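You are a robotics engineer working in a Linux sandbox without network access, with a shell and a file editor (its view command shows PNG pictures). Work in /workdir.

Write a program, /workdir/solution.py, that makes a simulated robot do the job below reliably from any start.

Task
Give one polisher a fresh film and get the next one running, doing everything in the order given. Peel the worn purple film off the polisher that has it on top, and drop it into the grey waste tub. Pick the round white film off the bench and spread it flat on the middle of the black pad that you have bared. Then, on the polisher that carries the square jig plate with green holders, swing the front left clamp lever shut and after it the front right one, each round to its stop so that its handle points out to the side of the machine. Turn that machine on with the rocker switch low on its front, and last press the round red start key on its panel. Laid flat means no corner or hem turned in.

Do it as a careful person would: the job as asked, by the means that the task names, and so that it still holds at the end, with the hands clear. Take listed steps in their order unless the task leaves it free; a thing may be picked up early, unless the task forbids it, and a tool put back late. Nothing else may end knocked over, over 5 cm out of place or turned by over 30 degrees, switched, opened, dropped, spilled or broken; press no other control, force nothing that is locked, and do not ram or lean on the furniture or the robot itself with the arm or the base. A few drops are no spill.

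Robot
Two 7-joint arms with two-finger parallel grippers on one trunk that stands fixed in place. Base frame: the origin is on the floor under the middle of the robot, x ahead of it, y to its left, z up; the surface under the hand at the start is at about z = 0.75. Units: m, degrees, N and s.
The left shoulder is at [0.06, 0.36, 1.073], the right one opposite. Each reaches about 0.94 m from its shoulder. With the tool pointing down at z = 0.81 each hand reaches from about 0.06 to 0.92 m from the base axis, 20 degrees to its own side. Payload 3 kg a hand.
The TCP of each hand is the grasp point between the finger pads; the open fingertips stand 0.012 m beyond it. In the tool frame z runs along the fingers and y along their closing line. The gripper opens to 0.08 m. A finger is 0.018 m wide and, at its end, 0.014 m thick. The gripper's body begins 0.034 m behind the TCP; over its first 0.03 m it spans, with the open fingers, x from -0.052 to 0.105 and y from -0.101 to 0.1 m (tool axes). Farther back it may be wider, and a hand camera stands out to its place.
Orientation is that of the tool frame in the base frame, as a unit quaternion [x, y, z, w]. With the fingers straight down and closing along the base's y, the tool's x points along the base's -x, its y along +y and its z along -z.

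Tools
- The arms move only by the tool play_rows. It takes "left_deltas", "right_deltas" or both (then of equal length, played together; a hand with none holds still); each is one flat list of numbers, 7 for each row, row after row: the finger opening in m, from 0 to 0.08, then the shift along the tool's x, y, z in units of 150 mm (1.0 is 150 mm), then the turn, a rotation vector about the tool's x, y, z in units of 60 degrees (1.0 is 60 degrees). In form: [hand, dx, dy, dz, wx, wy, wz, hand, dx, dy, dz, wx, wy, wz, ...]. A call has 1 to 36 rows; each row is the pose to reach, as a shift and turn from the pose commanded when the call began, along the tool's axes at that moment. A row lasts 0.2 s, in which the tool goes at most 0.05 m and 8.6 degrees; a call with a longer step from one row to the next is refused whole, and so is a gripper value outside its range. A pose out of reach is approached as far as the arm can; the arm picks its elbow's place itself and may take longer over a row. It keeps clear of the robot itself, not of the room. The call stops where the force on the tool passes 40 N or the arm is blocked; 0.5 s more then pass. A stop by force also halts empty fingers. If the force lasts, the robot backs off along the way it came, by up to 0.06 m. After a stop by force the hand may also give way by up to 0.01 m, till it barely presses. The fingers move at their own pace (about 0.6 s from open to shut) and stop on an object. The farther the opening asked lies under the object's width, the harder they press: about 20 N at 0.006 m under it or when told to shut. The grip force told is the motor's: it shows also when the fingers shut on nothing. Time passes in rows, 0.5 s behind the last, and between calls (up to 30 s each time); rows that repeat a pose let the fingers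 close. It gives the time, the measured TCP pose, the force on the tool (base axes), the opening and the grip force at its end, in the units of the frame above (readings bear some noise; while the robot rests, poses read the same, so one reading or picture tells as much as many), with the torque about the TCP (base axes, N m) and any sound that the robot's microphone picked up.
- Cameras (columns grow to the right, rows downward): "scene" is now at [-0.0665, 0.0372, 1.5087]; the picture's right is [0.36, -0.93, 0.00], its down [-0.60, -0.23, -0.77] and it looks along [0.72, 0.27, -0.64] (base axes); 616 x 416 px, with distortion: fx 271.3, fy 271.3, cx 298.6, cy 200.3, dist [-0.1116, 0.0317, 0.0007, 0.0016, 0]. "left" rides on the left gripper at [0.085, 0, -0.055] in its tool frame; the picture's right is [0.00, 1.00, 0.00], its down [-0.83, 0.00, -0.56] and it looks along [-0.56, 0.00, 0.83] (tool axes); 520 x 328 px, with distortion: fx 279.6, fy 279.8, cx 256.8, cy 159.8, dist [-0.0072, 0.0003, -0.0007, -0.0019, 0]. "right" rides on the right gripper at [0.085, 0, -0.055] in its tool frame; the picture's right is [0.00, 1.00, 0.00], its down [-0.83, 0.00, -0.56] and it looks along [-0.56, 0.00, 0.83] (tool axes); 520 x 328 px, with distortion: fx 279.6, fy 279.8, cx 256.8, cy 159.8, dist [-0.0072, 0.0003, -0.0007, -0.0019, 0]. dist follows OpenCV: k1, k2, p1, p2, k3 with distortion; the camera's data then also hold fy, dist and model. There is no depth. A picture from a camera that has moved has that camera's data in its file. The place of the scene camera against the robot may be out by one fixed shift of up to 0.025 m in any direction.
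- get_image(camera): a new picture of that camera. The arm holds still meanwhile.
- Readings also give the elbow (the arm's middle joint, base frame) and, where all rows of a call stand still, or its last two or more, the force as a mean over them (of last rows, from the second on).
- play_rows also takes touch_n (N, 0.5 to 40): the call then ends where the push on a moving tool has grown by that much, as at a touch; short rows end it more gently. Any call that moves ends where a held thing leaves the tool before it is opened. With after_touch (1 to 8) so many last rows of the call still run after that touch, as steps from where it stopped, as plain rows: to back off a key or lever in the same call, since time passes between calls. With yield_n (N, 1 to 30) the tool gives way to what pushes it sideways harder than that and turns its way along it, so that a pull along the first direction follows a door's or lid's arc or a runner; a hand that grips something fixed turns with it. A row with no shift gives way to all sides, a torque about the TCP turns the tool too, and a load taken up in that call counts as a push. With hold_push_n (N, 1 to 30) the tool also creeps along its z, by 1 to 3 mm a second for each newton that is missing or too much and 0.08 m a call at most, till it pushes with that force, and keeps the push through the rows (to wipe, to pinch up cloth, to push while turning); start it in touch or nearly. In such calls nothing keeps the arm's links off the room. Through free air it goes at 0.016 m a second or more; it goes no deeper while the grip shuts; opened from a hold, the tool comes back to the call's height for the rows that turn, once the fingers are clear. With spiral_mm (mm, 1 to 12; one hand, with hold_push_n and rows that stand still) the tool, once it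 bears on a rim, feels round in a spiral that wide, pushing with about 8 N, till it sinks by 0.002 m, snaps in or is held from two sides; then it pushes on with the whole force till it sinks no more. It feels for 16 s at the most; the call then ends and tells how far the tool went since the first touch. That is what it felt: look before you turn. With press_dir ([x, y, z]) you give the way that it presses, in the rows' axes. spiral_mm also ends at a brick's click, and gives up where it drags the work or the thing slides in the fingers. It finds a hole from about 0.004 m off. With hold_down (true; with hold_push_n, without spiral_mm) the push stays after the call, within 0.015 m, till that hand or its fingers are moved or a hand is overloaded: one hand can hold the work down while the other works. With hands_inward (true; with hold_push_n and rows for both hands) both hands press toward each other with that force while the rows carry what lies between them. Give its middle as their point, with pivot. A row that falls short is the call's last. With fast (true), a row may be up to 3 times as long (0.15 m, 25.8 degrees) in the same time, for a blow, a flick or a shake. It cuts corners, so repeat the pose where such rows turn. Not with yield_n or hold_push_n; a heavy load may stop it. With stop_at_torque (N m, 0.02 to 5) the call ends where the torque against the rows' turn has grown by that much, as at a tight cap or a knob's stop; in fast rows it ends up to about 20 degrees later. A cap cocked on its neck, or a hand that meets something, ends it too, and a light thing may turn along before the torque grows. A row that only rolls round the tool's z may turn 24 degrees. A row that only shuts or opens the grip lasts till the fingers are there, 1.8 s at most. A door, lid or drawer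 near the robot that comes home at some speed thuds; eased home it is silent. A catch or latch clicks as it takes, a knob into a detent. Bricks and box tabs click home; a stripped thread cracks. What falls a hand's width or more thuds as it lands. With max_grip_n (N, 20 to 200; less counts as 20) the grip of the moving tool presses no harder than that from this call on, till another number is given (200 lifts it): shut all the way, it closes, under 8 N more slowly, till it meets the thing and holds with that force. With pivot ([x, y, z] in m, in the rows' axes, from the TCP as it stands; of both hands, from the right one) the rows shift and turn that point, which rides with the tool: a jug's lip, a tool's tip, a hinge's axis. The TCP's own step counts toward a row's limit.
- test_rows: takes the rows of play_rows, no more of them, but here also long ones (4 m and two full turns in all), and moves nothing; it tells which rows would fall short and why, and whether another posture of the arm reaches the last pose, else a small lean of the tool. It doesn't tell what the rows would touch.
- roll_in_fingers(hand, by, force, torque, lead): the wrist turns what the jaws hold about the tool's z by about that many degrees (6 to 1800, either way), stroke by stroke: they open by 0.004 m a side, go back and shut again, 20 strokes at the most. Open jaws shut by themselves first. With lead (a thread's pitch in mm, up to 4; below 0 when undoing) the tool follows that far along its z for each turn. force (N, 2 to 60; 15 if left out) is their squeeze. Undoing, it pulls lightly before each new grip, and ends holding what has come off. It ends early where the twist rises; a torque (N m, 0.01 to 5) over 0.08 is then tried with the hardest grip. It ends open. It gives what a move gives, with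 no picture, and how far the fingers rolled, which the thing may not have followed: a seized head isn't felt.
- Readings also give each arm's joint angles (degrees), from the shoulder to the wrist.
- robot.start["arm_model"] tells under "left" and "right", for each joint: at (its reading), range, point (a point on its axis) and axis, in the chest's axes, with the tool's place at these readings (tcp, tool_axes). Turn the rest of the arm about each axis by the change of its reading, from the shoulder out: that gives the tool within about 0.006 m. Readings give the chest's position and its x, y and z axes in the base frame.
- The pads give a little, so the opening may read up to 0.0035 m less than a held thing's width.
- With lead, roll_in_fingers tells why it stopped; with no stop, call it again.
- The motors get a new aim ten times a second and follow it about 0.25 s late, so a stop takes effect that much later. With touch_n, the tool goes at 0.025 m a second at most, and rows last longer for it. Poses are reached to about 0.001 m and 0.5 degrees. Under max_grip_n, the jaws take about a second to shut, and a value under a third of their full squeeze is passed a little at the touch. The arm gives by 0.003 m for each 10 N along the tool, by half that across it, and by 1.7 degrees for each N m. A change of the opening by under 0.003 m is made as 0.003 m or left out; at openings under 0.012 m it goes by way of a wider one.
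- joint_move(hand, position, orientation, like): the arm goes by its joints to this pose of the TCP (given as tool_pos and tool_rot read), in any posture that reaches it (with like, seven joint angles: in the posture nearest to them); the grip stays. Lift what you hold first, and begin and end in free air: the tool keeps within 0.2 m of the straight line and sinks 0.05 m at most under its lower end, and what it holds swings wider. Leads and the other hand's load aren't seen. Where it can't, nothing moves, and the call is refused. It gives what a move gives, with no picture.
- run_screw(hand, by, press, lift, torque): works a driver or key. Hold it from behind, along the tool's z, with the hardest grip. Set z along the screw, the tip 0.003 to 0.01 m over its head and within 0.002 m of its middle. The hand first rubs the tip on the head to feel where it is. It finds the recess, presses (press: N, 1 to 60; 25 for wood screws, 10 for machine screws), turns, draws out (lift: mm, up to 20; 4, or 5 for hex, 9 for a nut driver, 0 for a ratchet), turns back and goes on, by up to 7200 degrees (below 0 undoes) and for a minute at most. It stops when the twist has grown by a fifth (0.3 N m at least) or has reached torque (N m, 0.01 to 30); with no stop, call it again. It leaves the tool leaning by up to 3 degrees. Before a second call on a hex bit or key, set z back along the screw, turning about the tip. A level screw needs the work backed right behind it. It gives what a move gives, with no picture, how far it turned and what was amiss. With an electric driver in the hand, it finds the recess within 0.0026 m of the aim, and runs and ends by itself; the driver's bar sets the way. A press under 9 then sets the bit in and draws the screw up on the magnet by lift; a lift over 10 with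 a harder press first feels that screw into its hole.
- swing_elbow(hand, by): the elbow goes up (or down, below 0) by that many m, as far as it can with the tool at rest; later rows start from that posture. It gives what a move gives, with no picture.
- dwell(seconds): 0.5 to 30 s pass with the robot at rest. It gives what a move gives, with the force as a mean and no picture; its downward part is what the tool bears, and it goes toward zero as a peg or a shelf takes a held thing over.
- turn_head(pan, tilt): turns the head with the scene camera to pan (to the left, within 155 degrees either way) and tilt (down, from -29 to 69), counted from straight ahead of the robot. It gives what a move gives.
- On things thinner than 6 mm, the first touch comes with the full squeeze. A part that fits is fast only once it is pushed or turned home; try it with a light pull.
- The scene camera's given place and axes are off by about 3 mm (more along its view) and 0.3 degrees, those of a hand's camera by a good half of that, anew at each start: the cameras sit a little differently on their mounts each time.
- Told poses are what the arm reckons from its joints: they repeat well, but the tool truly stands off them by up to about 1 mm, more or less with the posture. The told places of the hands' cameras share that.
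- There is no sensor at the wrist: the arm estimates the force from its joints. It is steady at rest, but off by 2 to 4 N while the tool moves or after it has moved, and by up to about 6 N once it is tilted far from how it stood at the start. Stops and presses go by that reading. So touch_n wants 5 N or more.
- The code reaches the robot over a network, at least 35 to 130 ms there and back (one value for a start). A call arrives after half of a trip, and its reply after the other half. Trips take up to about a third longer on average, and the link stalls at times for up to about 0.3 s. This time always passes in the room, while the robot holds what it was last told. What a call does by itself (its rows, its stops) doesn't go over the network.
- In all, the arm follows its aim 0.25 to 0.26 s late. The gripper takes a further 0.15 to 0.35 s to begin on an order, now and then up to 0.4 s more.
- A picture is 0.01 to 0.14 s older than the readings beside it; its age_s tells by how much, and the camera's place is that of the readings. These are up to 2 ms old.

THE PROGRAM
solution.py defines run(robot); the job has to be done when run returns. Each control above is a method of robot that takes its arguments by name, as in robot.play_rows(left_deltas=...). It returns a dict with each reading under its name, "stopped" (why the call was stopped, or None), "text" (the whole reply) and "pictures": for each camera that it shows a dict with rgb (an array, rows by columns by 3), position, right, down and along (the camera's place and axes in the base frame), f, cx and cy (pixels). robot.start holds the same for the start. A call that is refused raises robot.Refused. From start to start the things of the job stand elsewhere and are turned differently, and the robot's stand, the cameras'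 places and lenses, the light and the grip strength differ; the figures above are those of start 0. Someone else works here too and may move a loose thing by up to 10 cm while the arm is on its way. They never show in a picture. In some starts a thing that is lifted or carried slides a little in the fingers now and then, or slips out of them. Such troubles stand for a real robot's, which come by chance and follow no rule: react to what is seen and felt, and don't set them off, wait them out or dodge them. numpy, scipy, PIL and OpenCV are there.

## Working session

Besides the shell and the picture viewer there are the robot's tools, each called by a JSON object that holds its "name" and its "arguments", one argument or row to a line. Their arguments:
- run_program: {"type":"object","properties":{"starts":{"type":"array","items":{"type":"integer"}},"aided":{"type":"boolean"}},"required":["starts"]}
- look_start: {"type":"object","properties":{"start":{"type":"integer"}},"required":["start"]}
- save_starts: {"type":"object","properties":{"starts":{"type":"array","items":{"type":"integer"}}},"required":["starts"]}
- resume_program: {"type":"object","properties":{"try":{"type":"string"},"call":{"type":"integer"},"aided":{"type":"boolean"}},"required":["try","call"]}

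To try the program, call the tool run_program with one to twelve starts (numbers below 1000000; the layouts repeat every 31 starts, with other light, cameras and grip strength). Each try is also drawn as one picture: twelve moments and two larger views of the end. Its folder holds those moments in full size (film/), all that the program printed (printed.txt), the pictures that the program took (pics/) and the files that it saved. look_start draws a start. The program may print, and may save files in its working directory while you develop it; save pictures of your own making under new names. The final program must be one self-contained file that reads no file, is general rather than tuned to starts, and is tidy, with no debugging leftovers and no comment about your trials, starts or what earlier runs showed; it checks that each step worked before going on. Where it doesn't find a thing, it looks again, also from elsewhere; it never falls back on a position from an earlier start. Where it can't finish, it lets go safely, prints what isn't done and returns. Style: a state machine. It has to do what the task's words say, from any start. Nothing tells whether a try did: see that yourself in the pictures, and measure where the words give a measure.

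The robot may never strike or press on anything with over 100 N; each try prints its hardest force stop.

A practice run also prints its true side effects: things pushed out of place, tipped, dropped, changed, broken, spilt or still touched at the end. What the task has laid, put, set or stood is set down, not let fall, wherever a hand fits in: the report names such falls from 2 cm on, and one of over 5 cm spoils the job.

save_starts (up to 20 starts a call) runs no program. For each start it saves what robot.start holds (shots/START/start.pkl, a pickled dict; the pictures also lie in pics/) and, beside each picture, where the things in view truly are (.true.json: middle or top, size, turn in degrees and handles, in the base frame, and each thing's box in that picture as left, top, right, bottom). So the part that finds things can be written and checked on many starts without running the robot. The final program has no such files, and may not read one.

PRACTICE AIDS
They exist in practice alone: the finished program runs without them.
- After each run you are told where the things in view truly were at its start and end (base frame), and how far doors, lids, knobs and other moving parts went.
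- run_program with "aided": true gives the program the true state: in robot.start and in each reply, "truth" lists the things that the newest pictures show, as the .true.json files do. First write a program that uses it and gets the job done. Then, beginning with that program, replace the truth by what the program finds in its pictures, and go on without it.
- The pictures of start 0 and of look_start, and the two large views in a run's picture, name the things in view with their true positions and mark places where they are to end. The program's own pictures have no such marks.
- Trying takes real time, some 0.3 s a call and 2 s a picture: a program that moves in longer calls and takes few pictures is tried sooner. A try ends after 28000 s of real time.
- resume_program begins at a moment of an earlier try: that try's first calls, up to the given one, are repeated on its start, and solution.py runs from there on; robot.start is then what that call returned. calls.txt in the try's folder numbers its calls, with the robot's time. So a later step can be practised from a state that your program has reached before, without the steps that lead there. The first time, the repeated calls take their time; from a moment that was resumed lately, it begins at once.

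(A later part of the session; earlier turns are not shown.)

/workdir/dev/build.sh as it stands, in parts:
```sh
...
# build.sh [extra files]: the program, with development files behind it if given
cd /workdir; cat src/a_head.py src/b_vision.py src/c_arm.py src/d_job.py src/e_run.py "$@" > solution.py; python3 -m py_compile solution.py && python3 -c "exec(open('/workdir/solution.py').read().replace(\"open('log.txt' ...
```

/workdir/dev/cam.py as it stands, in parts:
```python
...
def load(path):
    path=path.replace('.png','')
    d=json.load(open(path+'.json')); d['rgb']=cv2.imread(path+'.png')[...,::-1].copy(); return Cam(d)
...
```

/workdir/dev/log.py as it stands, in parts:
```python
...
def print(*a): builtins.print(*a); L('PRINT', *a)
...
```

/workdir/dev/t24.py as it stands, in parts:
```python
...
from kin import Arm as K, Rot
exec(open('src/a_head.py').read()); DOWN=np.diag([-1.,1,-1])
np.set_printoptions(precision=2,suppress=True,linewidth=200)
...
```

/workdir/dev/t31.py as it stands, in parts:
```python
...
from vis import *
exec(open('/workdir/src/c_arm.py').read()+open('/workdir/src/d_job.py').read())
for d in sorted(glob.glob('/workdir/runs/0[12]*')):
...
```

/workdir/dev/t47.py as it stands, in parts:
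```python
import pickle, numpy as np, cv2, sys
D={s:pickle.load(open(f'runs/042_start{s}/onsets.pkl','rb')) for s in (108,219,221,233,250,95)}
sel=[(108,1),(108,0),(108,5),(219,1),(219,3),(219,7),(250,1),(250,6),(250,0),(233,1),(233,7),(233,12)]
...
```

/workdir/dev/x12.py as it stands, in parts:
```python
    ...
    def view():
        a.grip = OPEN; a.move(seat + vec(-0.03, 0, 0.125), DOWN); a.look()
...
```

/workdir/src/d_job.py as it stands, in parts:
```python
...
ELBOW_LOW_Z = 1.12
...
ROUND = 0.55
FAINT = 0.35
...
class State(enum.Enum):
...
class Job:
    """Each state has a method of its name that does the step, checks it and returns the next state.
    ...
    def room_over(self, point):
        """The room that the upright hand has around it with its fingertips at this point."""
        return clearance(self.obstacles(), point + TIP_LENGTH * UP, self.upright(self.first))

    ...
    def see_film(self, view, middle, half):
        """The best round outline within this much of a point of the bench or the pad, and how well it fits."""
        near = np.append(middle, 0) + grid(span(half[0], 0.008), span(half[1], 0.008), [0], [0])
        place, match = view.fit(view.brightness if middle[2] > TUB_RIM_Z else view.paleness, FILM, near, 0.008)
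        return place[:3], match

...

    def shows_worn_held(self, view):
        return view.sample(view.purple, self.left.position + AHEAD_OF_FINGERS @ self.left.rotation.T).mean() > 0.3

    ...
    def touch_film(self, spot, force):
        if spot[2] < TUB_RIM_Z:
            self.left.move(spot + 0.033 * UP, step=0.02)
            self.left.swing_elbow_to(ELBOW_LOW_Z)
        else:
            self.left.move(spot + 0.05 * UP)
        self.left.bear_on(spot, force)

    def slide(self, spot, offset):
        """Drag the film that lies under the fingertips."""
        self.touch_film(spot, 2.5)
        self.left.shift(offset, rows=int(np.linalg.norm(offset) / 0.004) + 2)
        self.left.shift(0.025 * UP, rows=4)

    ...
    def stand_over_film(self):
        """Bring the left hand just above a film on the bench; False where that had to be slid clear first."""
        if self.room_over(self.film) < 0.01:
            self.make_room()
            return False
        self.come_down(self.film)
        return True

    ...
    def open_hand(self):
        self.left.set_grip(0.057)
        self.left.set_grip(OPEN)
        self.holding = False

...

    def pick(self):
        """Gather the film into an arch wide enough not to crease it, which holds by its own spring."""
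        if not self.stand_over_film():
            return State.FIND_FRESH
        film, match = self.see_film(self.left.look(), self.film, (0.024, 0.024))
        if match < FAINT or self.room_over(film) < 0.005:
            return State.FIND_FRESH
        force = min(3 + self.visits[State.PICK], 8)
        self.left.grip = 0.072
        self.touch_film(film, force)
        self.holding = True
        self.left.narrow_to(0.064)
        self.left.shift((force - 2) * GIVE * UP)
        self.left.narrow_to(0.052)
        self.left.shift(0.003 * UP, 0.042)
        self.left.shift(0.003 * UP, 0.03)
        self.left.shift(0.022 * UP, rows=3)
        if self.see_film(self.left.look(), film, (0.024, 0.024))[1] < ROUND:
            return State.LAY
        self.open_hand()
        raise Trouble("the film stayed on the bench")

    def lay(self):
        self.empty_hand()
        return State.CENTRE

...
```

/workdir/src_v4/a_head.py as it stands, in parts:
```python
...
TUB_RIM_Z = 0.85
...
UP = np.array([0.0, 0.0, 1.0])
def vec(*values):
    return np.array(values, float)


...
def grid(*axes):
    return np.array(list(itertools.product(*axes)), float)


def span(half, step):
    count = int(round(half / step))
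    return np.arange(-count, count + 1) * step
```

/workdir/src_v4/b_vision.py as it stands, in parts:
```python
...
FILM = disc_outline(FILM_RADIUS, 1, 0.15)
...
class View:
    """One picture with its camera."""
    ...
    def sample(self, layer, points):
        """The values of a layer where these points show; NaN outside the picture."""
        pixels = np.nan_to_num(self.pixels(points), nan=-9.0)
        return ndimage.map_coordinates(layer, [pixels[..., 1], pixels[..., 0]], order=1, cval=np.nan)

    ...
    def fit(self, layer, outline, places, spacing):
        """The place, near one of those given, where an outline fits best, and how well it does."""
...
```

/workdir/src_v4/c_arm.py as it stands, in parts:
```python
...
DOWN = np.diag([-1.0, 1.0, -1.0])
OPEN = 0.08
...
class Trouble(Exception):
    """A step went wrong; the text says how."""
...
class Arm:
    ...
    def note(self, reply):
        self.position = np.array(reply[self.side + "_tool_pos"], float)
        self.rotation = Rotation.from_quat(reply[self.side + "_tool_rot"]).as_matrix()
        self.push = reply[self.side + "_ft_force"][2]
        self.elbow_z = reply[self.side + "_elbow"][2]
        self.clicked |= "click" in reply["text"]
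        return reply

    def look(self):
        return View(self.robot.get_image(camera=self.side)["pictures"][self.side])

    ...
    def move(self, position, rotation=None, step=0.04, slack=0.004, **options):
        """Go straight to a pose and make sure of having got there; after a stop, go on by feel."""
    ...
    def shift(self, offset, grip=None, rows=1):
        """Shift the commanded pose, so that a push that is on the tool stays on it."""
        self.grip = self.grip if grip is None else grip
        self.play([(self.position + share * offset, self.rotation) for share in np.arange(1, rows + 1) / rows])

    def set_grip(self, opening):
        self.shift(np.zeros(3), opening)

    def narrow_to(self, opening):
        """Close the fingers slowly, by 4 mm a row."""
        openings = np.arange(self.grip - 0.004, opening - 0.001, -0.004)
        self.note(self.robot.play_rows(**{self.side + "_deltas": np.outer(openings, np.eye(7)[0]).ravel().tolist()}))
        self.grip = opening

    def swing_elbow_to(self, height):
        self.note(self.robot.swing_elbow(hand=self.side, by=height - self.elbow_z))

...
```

View /workdir/dev/m1.png

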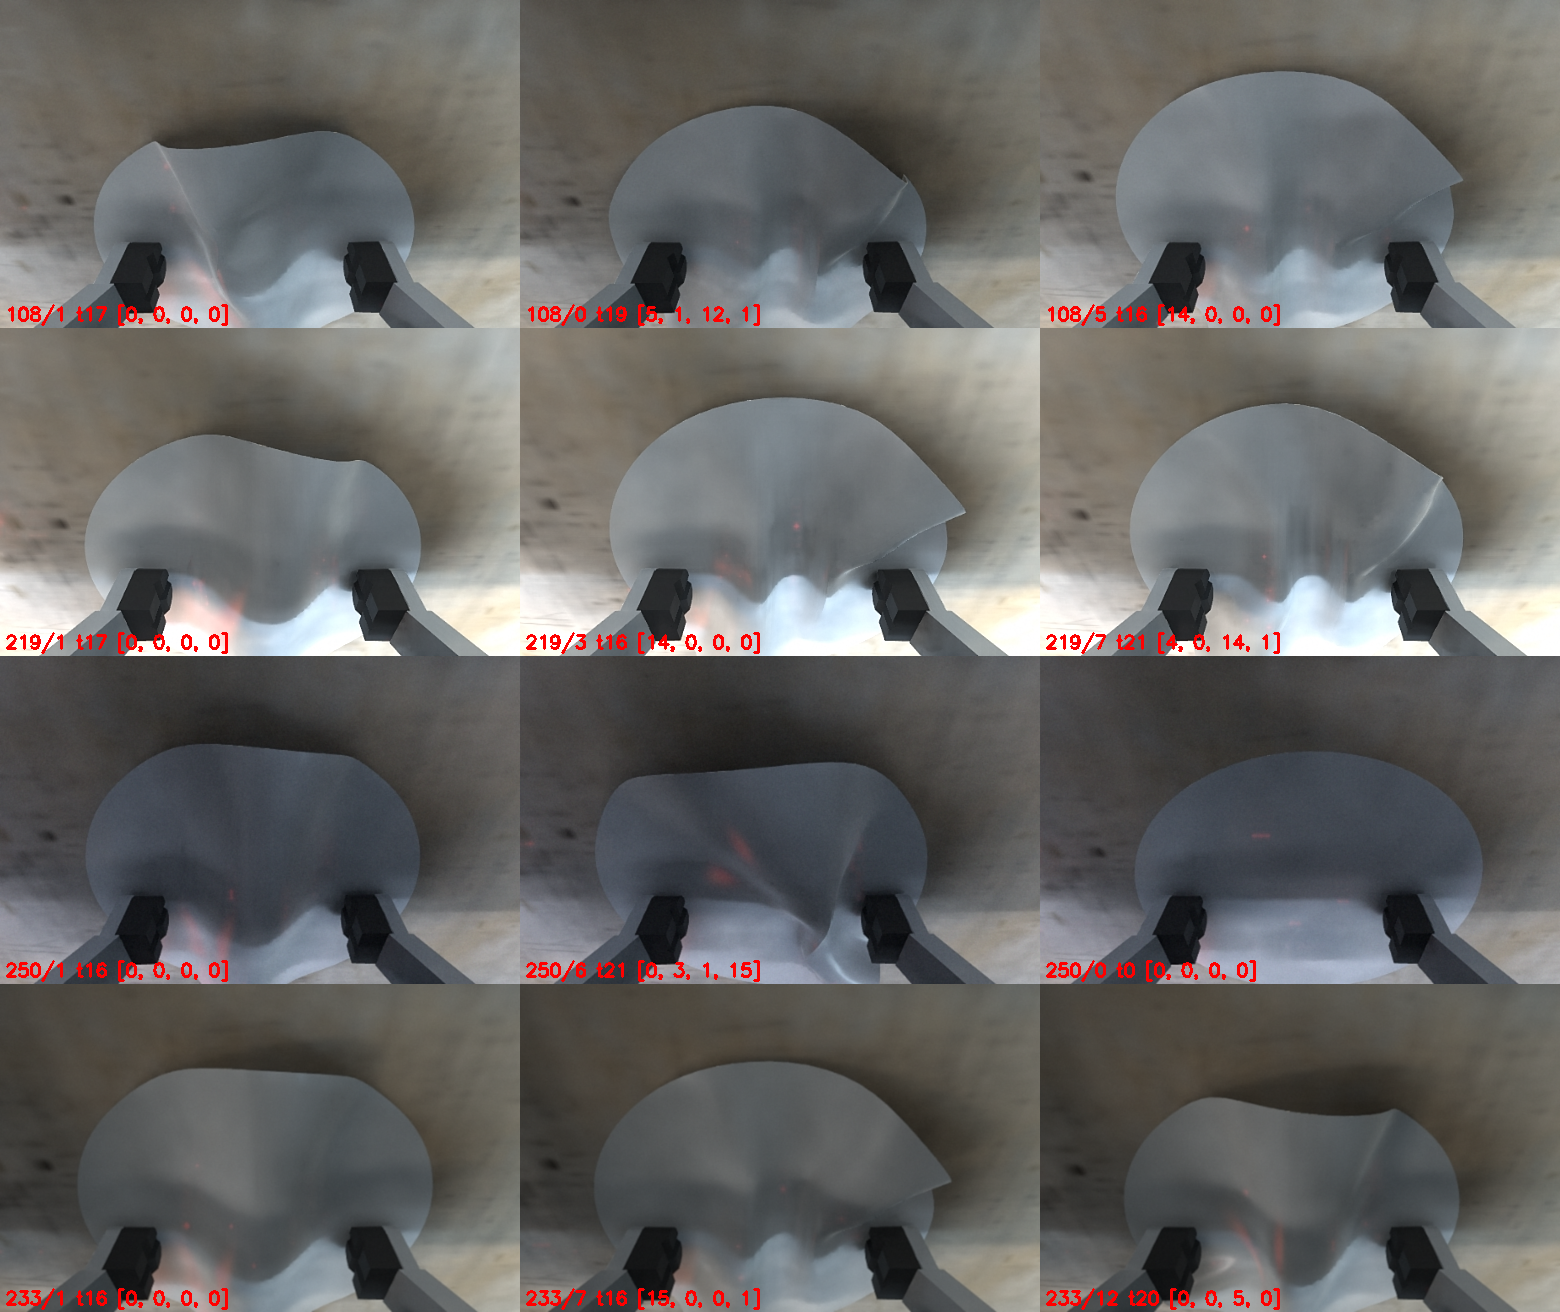

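```bash
cd /workdir; cat > dev/t48.py <<'EOF'
import pickle, numpy as np, cv2, sys
exec(open('src/a_head.py').read()+open('src/b_vision.py').read())
D={s:pickle.load(open(f'runs/042_start{s}/onsets.pkl','rb')) for s in (108,219,221,233,250,95)}
ang=np.radians(np.arange(-90,91,7.5)); rad=np.arange(0.03,0.08,0.0005)
dirs=np.stack([-np.cos(ang),np.sin(ang),0*ang],1)
def prof(v,c):
    p=v.sample(v.paleness,c+dirs[:,None]*rad[None,:,None]); s=np.nan_to_num(p[:,:-4]-p[:,4:]); return rad[2:-2][s.argmax(1)]
P={0:[],1:[],2:[],3:[]}
for s in D:
    for d in D[s]:
        r=d['rec']; c=r['c']; k=3 if r['top']<5 else 1 if max(c[0],c[2])>8 else 2 if max(c[1],c[3])>8 else 0
        v0=View(d['p0']); m=vec(*d['pos'][:2],0.75); pl,q=v0.fit(v0.paleness,FILM,np.append(m,0)+grid(span(0.008,0.008),span(0.008,0.008),[0],[0]),0.008)
        v=View(d['p1']); P[k].append(prof(v,pl[:3])*1e3)
f=lambda a:' '.join('%3d'%round(x) for x in a)
print('ang  ',f(np.degrees(ang)))
for q in (0,5,25,50,75,95,100): print('g%3d '%q,f(np.percentile(P[0],q,axis=0)))
for k in (1,2,3):
    for p in P[k]: print('k%d   '%k,f(p))
EOF
python3 dev/t48.py
```

```text
ang   -90 -82 -75 -68 -60 -53 -45 -38 -30 -22 -15  -7   0   7  15  22  30  38  45  53  60  68  75  82  90
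g  0   31  31  31  56  56  56  57  57  53  49  48  47  48  51  53  54  55  57  57  57  57  56  56  31  31
g  5   31  32  35  56  57  57  57  58  58  58  56  53  52  53  54  55  58  58  58  57  57  57  56  33  32
g 25   32  33  57  58  58  58  59  59  59  59  59  57  55  55  55  58  59  59  59  58  58  58  57  36  34
g 50   34  36  58  59  59  59  59  60  60  60  60  58  57  56  57  59  60  60  60  60  59  59  59  57  36
g 75   35  58  60  61  60  61  61  61  62  62  61  60  58  58  58  60  62  61  61  61  60  60  60  59  37
g 95   37  61  62  76  62  62  63  63  63  64  63  62  60  60  60  63  63  63  63  63  62  62  62  62  57
g100   61  62  63  78  63  63  63  64  64  64  64  64  63  63  64  65  64  65  65  65  65  64  64  63  62
k1     33  34  34  59  60  60  60  61  62  62  63  63  63  63  61  59  57  56  57  59  59  59  59  37  37
k1     32  59  60  60  60  61  61  62  63  63  63  63  63  64  63  63  61  60  61  61  63  59  59  59  38
k1     34  59  59  60  60  61  61  62  63  63  63  64  64  64  64  63  62  61  61  62  64  59  59  60  34
k1     32  59  60  60  61  62  62  63  64  65  65  65  65  64  64  63  62  62  62  63  60  59  59  59  37
k1     34  59  60  79  61  62  63  64  64  65  65  65  65  65  64  63  62  62  62  63  60  59  59  59  59
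k1     32  59  59  72  60  61  61  62  63  63  64  64  63  63  61  59  58  58  59  59  59  59  59  59  36
k1     34  34  66  66  66  67  67  67  66  66  65  64  62  60  59  59  59  60  60  59  59  59  59  59  36
k1     34  60  61  73  62  62  63  63  64  64  64  64  63  62  62  61  60  61  61  63  59  59  59  59  36
k1     34  32  59  73  60  61  61  61  62  62  62  62  63  63  63  62  61  60  60  61  62  59  59  37  38
k1     33  60  60  60  61  61  61  62  63  63  64  64  65  65  65  64  63  62  63  63  65  66  61  61  39
k2     57  57  57  58  58  59  59  60  57  54  52  51  51  53  55  57  59  60  59  59  59  58  58  58  37
k2     32  58  59  59  59  60  60  59  53  50  48  48  48  50  52  56  59  59  58  58  58  58  58  58  36
k3     34  34  34  59  59  60  60  61  61  62  63  64  65  65  67  67  68  69  69  70  70  71  71  38  37
k3     36  35  57  57  58  58  59  59  60  61  62  63  64  65  66  67  68  70  71  72  73  73  74  74  34
k3     38  66  66  79  66  66  66  66  66  66  66  66  65  65  65  66  66  66  66  66  66  66  66  66  32
k3     34  34  67  67  66  66  66  65  65  64  63  63  62  61  61  60  60  59  59  58  58  58  58  34  34
k3     34  34  57  57  58  58  58  59  59  60  60  61  62  62  63  64  65  65  66  67  67  67  68  34  34
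k3     31  31  65  65  65  64  64  64  64  64  63  63  62  62  62  62  61  61  61  61  61  61  61  37  37
```

```bash
cd /workdir; python3 - <<'EOF'
p='src/d_job.py'; s=open(p).read()
old=s[s.index("    def pick(self):"):s.index("    def lay(self):")]
new='''    def pick(self):
        """Gather the film into an arch wide enough not to crease it, which holds by its own spring."""
        if not self.stand_over_film():
            return State.FIND_FRESH
        forces = np.linspace(2, 3.5, 8)
        for force in forces:
            self.film, match = self.see_film(self.left.look(), self.film, (0.024, 0.024))
            if match < FAINT or self.room_over(self.film) < 0.005:
                return State.FIND_FRESH
            if self.begin_arch(force) or force == forces[-1]:
                break
            self.left.set_grip(OPEN)
            self.left.shift(0.03 * UP, rows=3)
        self.holding = True
        self.left.narrow_to(0.056)
        self.left.shift(0.003 * UP, 0.045)
        self.left.shift(0.003 * UP, 0.03)
        self.left.shift(0.022 * UP, rows=3)
        if self.see_film(self.left.look(), self.film, (0.024, 0.024))[1] < ROUND:
            return State.LAY
        self.open_hand()
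        raise Trouble("the film stayed on the bench")

'''
s=s.replace(old,new)
s=s.replace('''    def shows_worn_held(self, view):''','''    def see_near_edge(self, view):
        """How far from the middle of the film its near edge shows; an edge that has risen shows nearer."""
        distances = np.arange(0.04, 0.075, 0.0005)
        points = self.film + grid(distances, span(0.004, 0.002), [0]) @ self.left.rotation.T
        profile = view.sample(view.paleness, points).reshape(len(distances), -1).mean(axis=1)
        return distances[2 + np.argmax(np.nan_to_num(profile[:-4] - profile[4:]))]

    def shows_worn_held(self, view):''')
s=s.replace('''    def slide(self, spot, offset):''','''    def begin_arch(self, force):
        """Draw the film together a little; True where it rises along its middle, rather than askew or not at all."""
        self.touch_film(self.film, force)
        flat = self.see_near_edge(self.left.look())
        self.left.narrow_to(0.068)
        return 0.003 < flat - self.see_near_edge(self.left.look()) < 0.011

    def slide(self, spot, offset):''')
s=s.replace('''        if spot[2] < TUB_RIM_Z:
            self.left.move(spot + 0.033 * UP, step=0.02)
            self.left.swing_elbow_to(ELBOW_LOW_Z)
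''','''        if spot[2] < TUB_RIM_Z:
            self.left.move(spot + 0.033 * UP, step=0.02)
            self.left.swing_elbow_to(ELBOW_LOW_Z)
''')
open(p,'w').write(s)
p='src/c_arm.py'; s=open(p).read()
s=s.replace('''        self.note(self.robot.swing_elbow(hand=self.side, by=height - self.elbow_z))''','''        if abs(height - self.elbow_z) > 0.02:
            self.note(self.robot.swing_elbow(hand=self.side, by=height - self.elbow_z))''')
open(p,'w').write(s)
EOF
grep -h 'swing_elbow' runs/040_*/log.txt | awk '{print $3}' | head -0; grep -h 'swing_elbow -' runs/040_*/log.txt | cut -c1-120 | awk 'NR%4==0' | head
cat > dev/t49.py <<'EOF'
import pickle, numpy as np, types
exec(''.join(open('src/'+f).read() for f in ('a_head.py','b_vision.py','c_arm.py','d_job.py')))
D={s:pickle.load(open(f'runs/042_start{s}/onsets.pkl','rb')) for s in (108,219,221,233,250,95)}
P={0:[],1:[],2:[],3:[]}
for s in D:
    for d in D[s]:
        r=d['rec']; c=r['c']; k=3 if r['top']<5 else 1 if max(c[0],c[2])>8 else 2 if max(c[1],c[3])>8 else 0
        j=types.SimpleNamespace(film=vec(*d['pos'][:2],0.75),left=types.SimpleNamespace(rotation=DOWN))
        P[k].append(round((Job.see_near_edge(j,View(d['p0']))-Job.see_near_edge(j,View(d['p1'])))*1e3,1))
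for k in P: print(k,sorted(map(float,P[k])))
EOF
python3 dev/t49.py
```

```text
   59 swing_elbow -0.20499999999999985 q [-79, -74, 107, 165, 103, 70, -64] [0.0791, 0.04, 1.134] 
   53 swing_elbow -0.2279 q [86, 76, -74, 150, 96, 70, -62] [0.1561, 0.053, 1.1279] 
  133 swing_elbow -0.2259 q [79, 75, -74, 148, 95, 69, -68] [0.1969, 0.0691, 1.1311] 
   64 swing_elbow -0.22489999999999988 q [82, 77, -74, 148, 96, 71, -65] [0.1807, 0.0599, 1.1209] 
  111 swing_elbow -0.22699999999999987 q [90, 75, -74, 147, 94, 69, -56] [0.1382, 0.0479, 1.1299] 
0 [2.0, 4.5, 4.5, 5.0, 5.5, 5.5, 5.5, 5.5, 5.5, 5.5, 5.5, 5.5, 5.5, 5.5, 5.5, 6.0, 6.0, 6.0, 6.0, 6.0, 6.0, 6.0, 6.0, 6.0, 6.0, 6.0, 6.0, 6.0, 6.0, 6.0, 6.5, 6.5, 6.5, 6.5, 6.5, 6.5, 6.5, 6.5, 6.5, 6.5, 6.5, 6.5, 6.5, 6.5, 6.5, 6.5, 6.5, 7.0, 7.0, 7.0, 7.0, 7.0, 7.0, 7.0, 7.0, 7.0, 7.0, 7.0, 7.0, 7.0, 7.5, 7.5, 7.5, 7.5, 7.5, 7.5, 7.5, 7.5, 7.5, 7.5, 7.5, 7.5, 7.5, 7.5, 7.5, 8.0, 8.0, 8.0, 8.0, 8.0, 8.0, 8.0, 8.0, 8.0, 8.0, 8.5, 8.5, 8.5, 8.5, 8.5, 8.5, 9.0, 9.0, 9.0, 9.0, 9.0, 9.0, 9.0, 9.0, 9.5, 9.5, 9.5, 10.0, 10.0, 10.0, 10.5, 11.0, 11.0, 11.5, 11.5, 12.0, 12.5, 13.5, 16.0]
1 [0.0, 0.5, 1.0, 1.5, 1.5, 1.5, 1.5, 2.5, 2.5, 2.5]
2 [10.5, 14.5]
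3 [0.0, 0.0, 0.0, 0.5, 0.5, 1.5]
```

```bash
cd /workdir; sed -i 's/return 0.003 < flat - self.see_near_edge(self.left.look()) < 0.011/return 0.0033 < flat - self.see_near_edge(self.left.look()) < 0.0098/' src/d_job.py; dev/build.sh dev/log.py
```

```text
built
```

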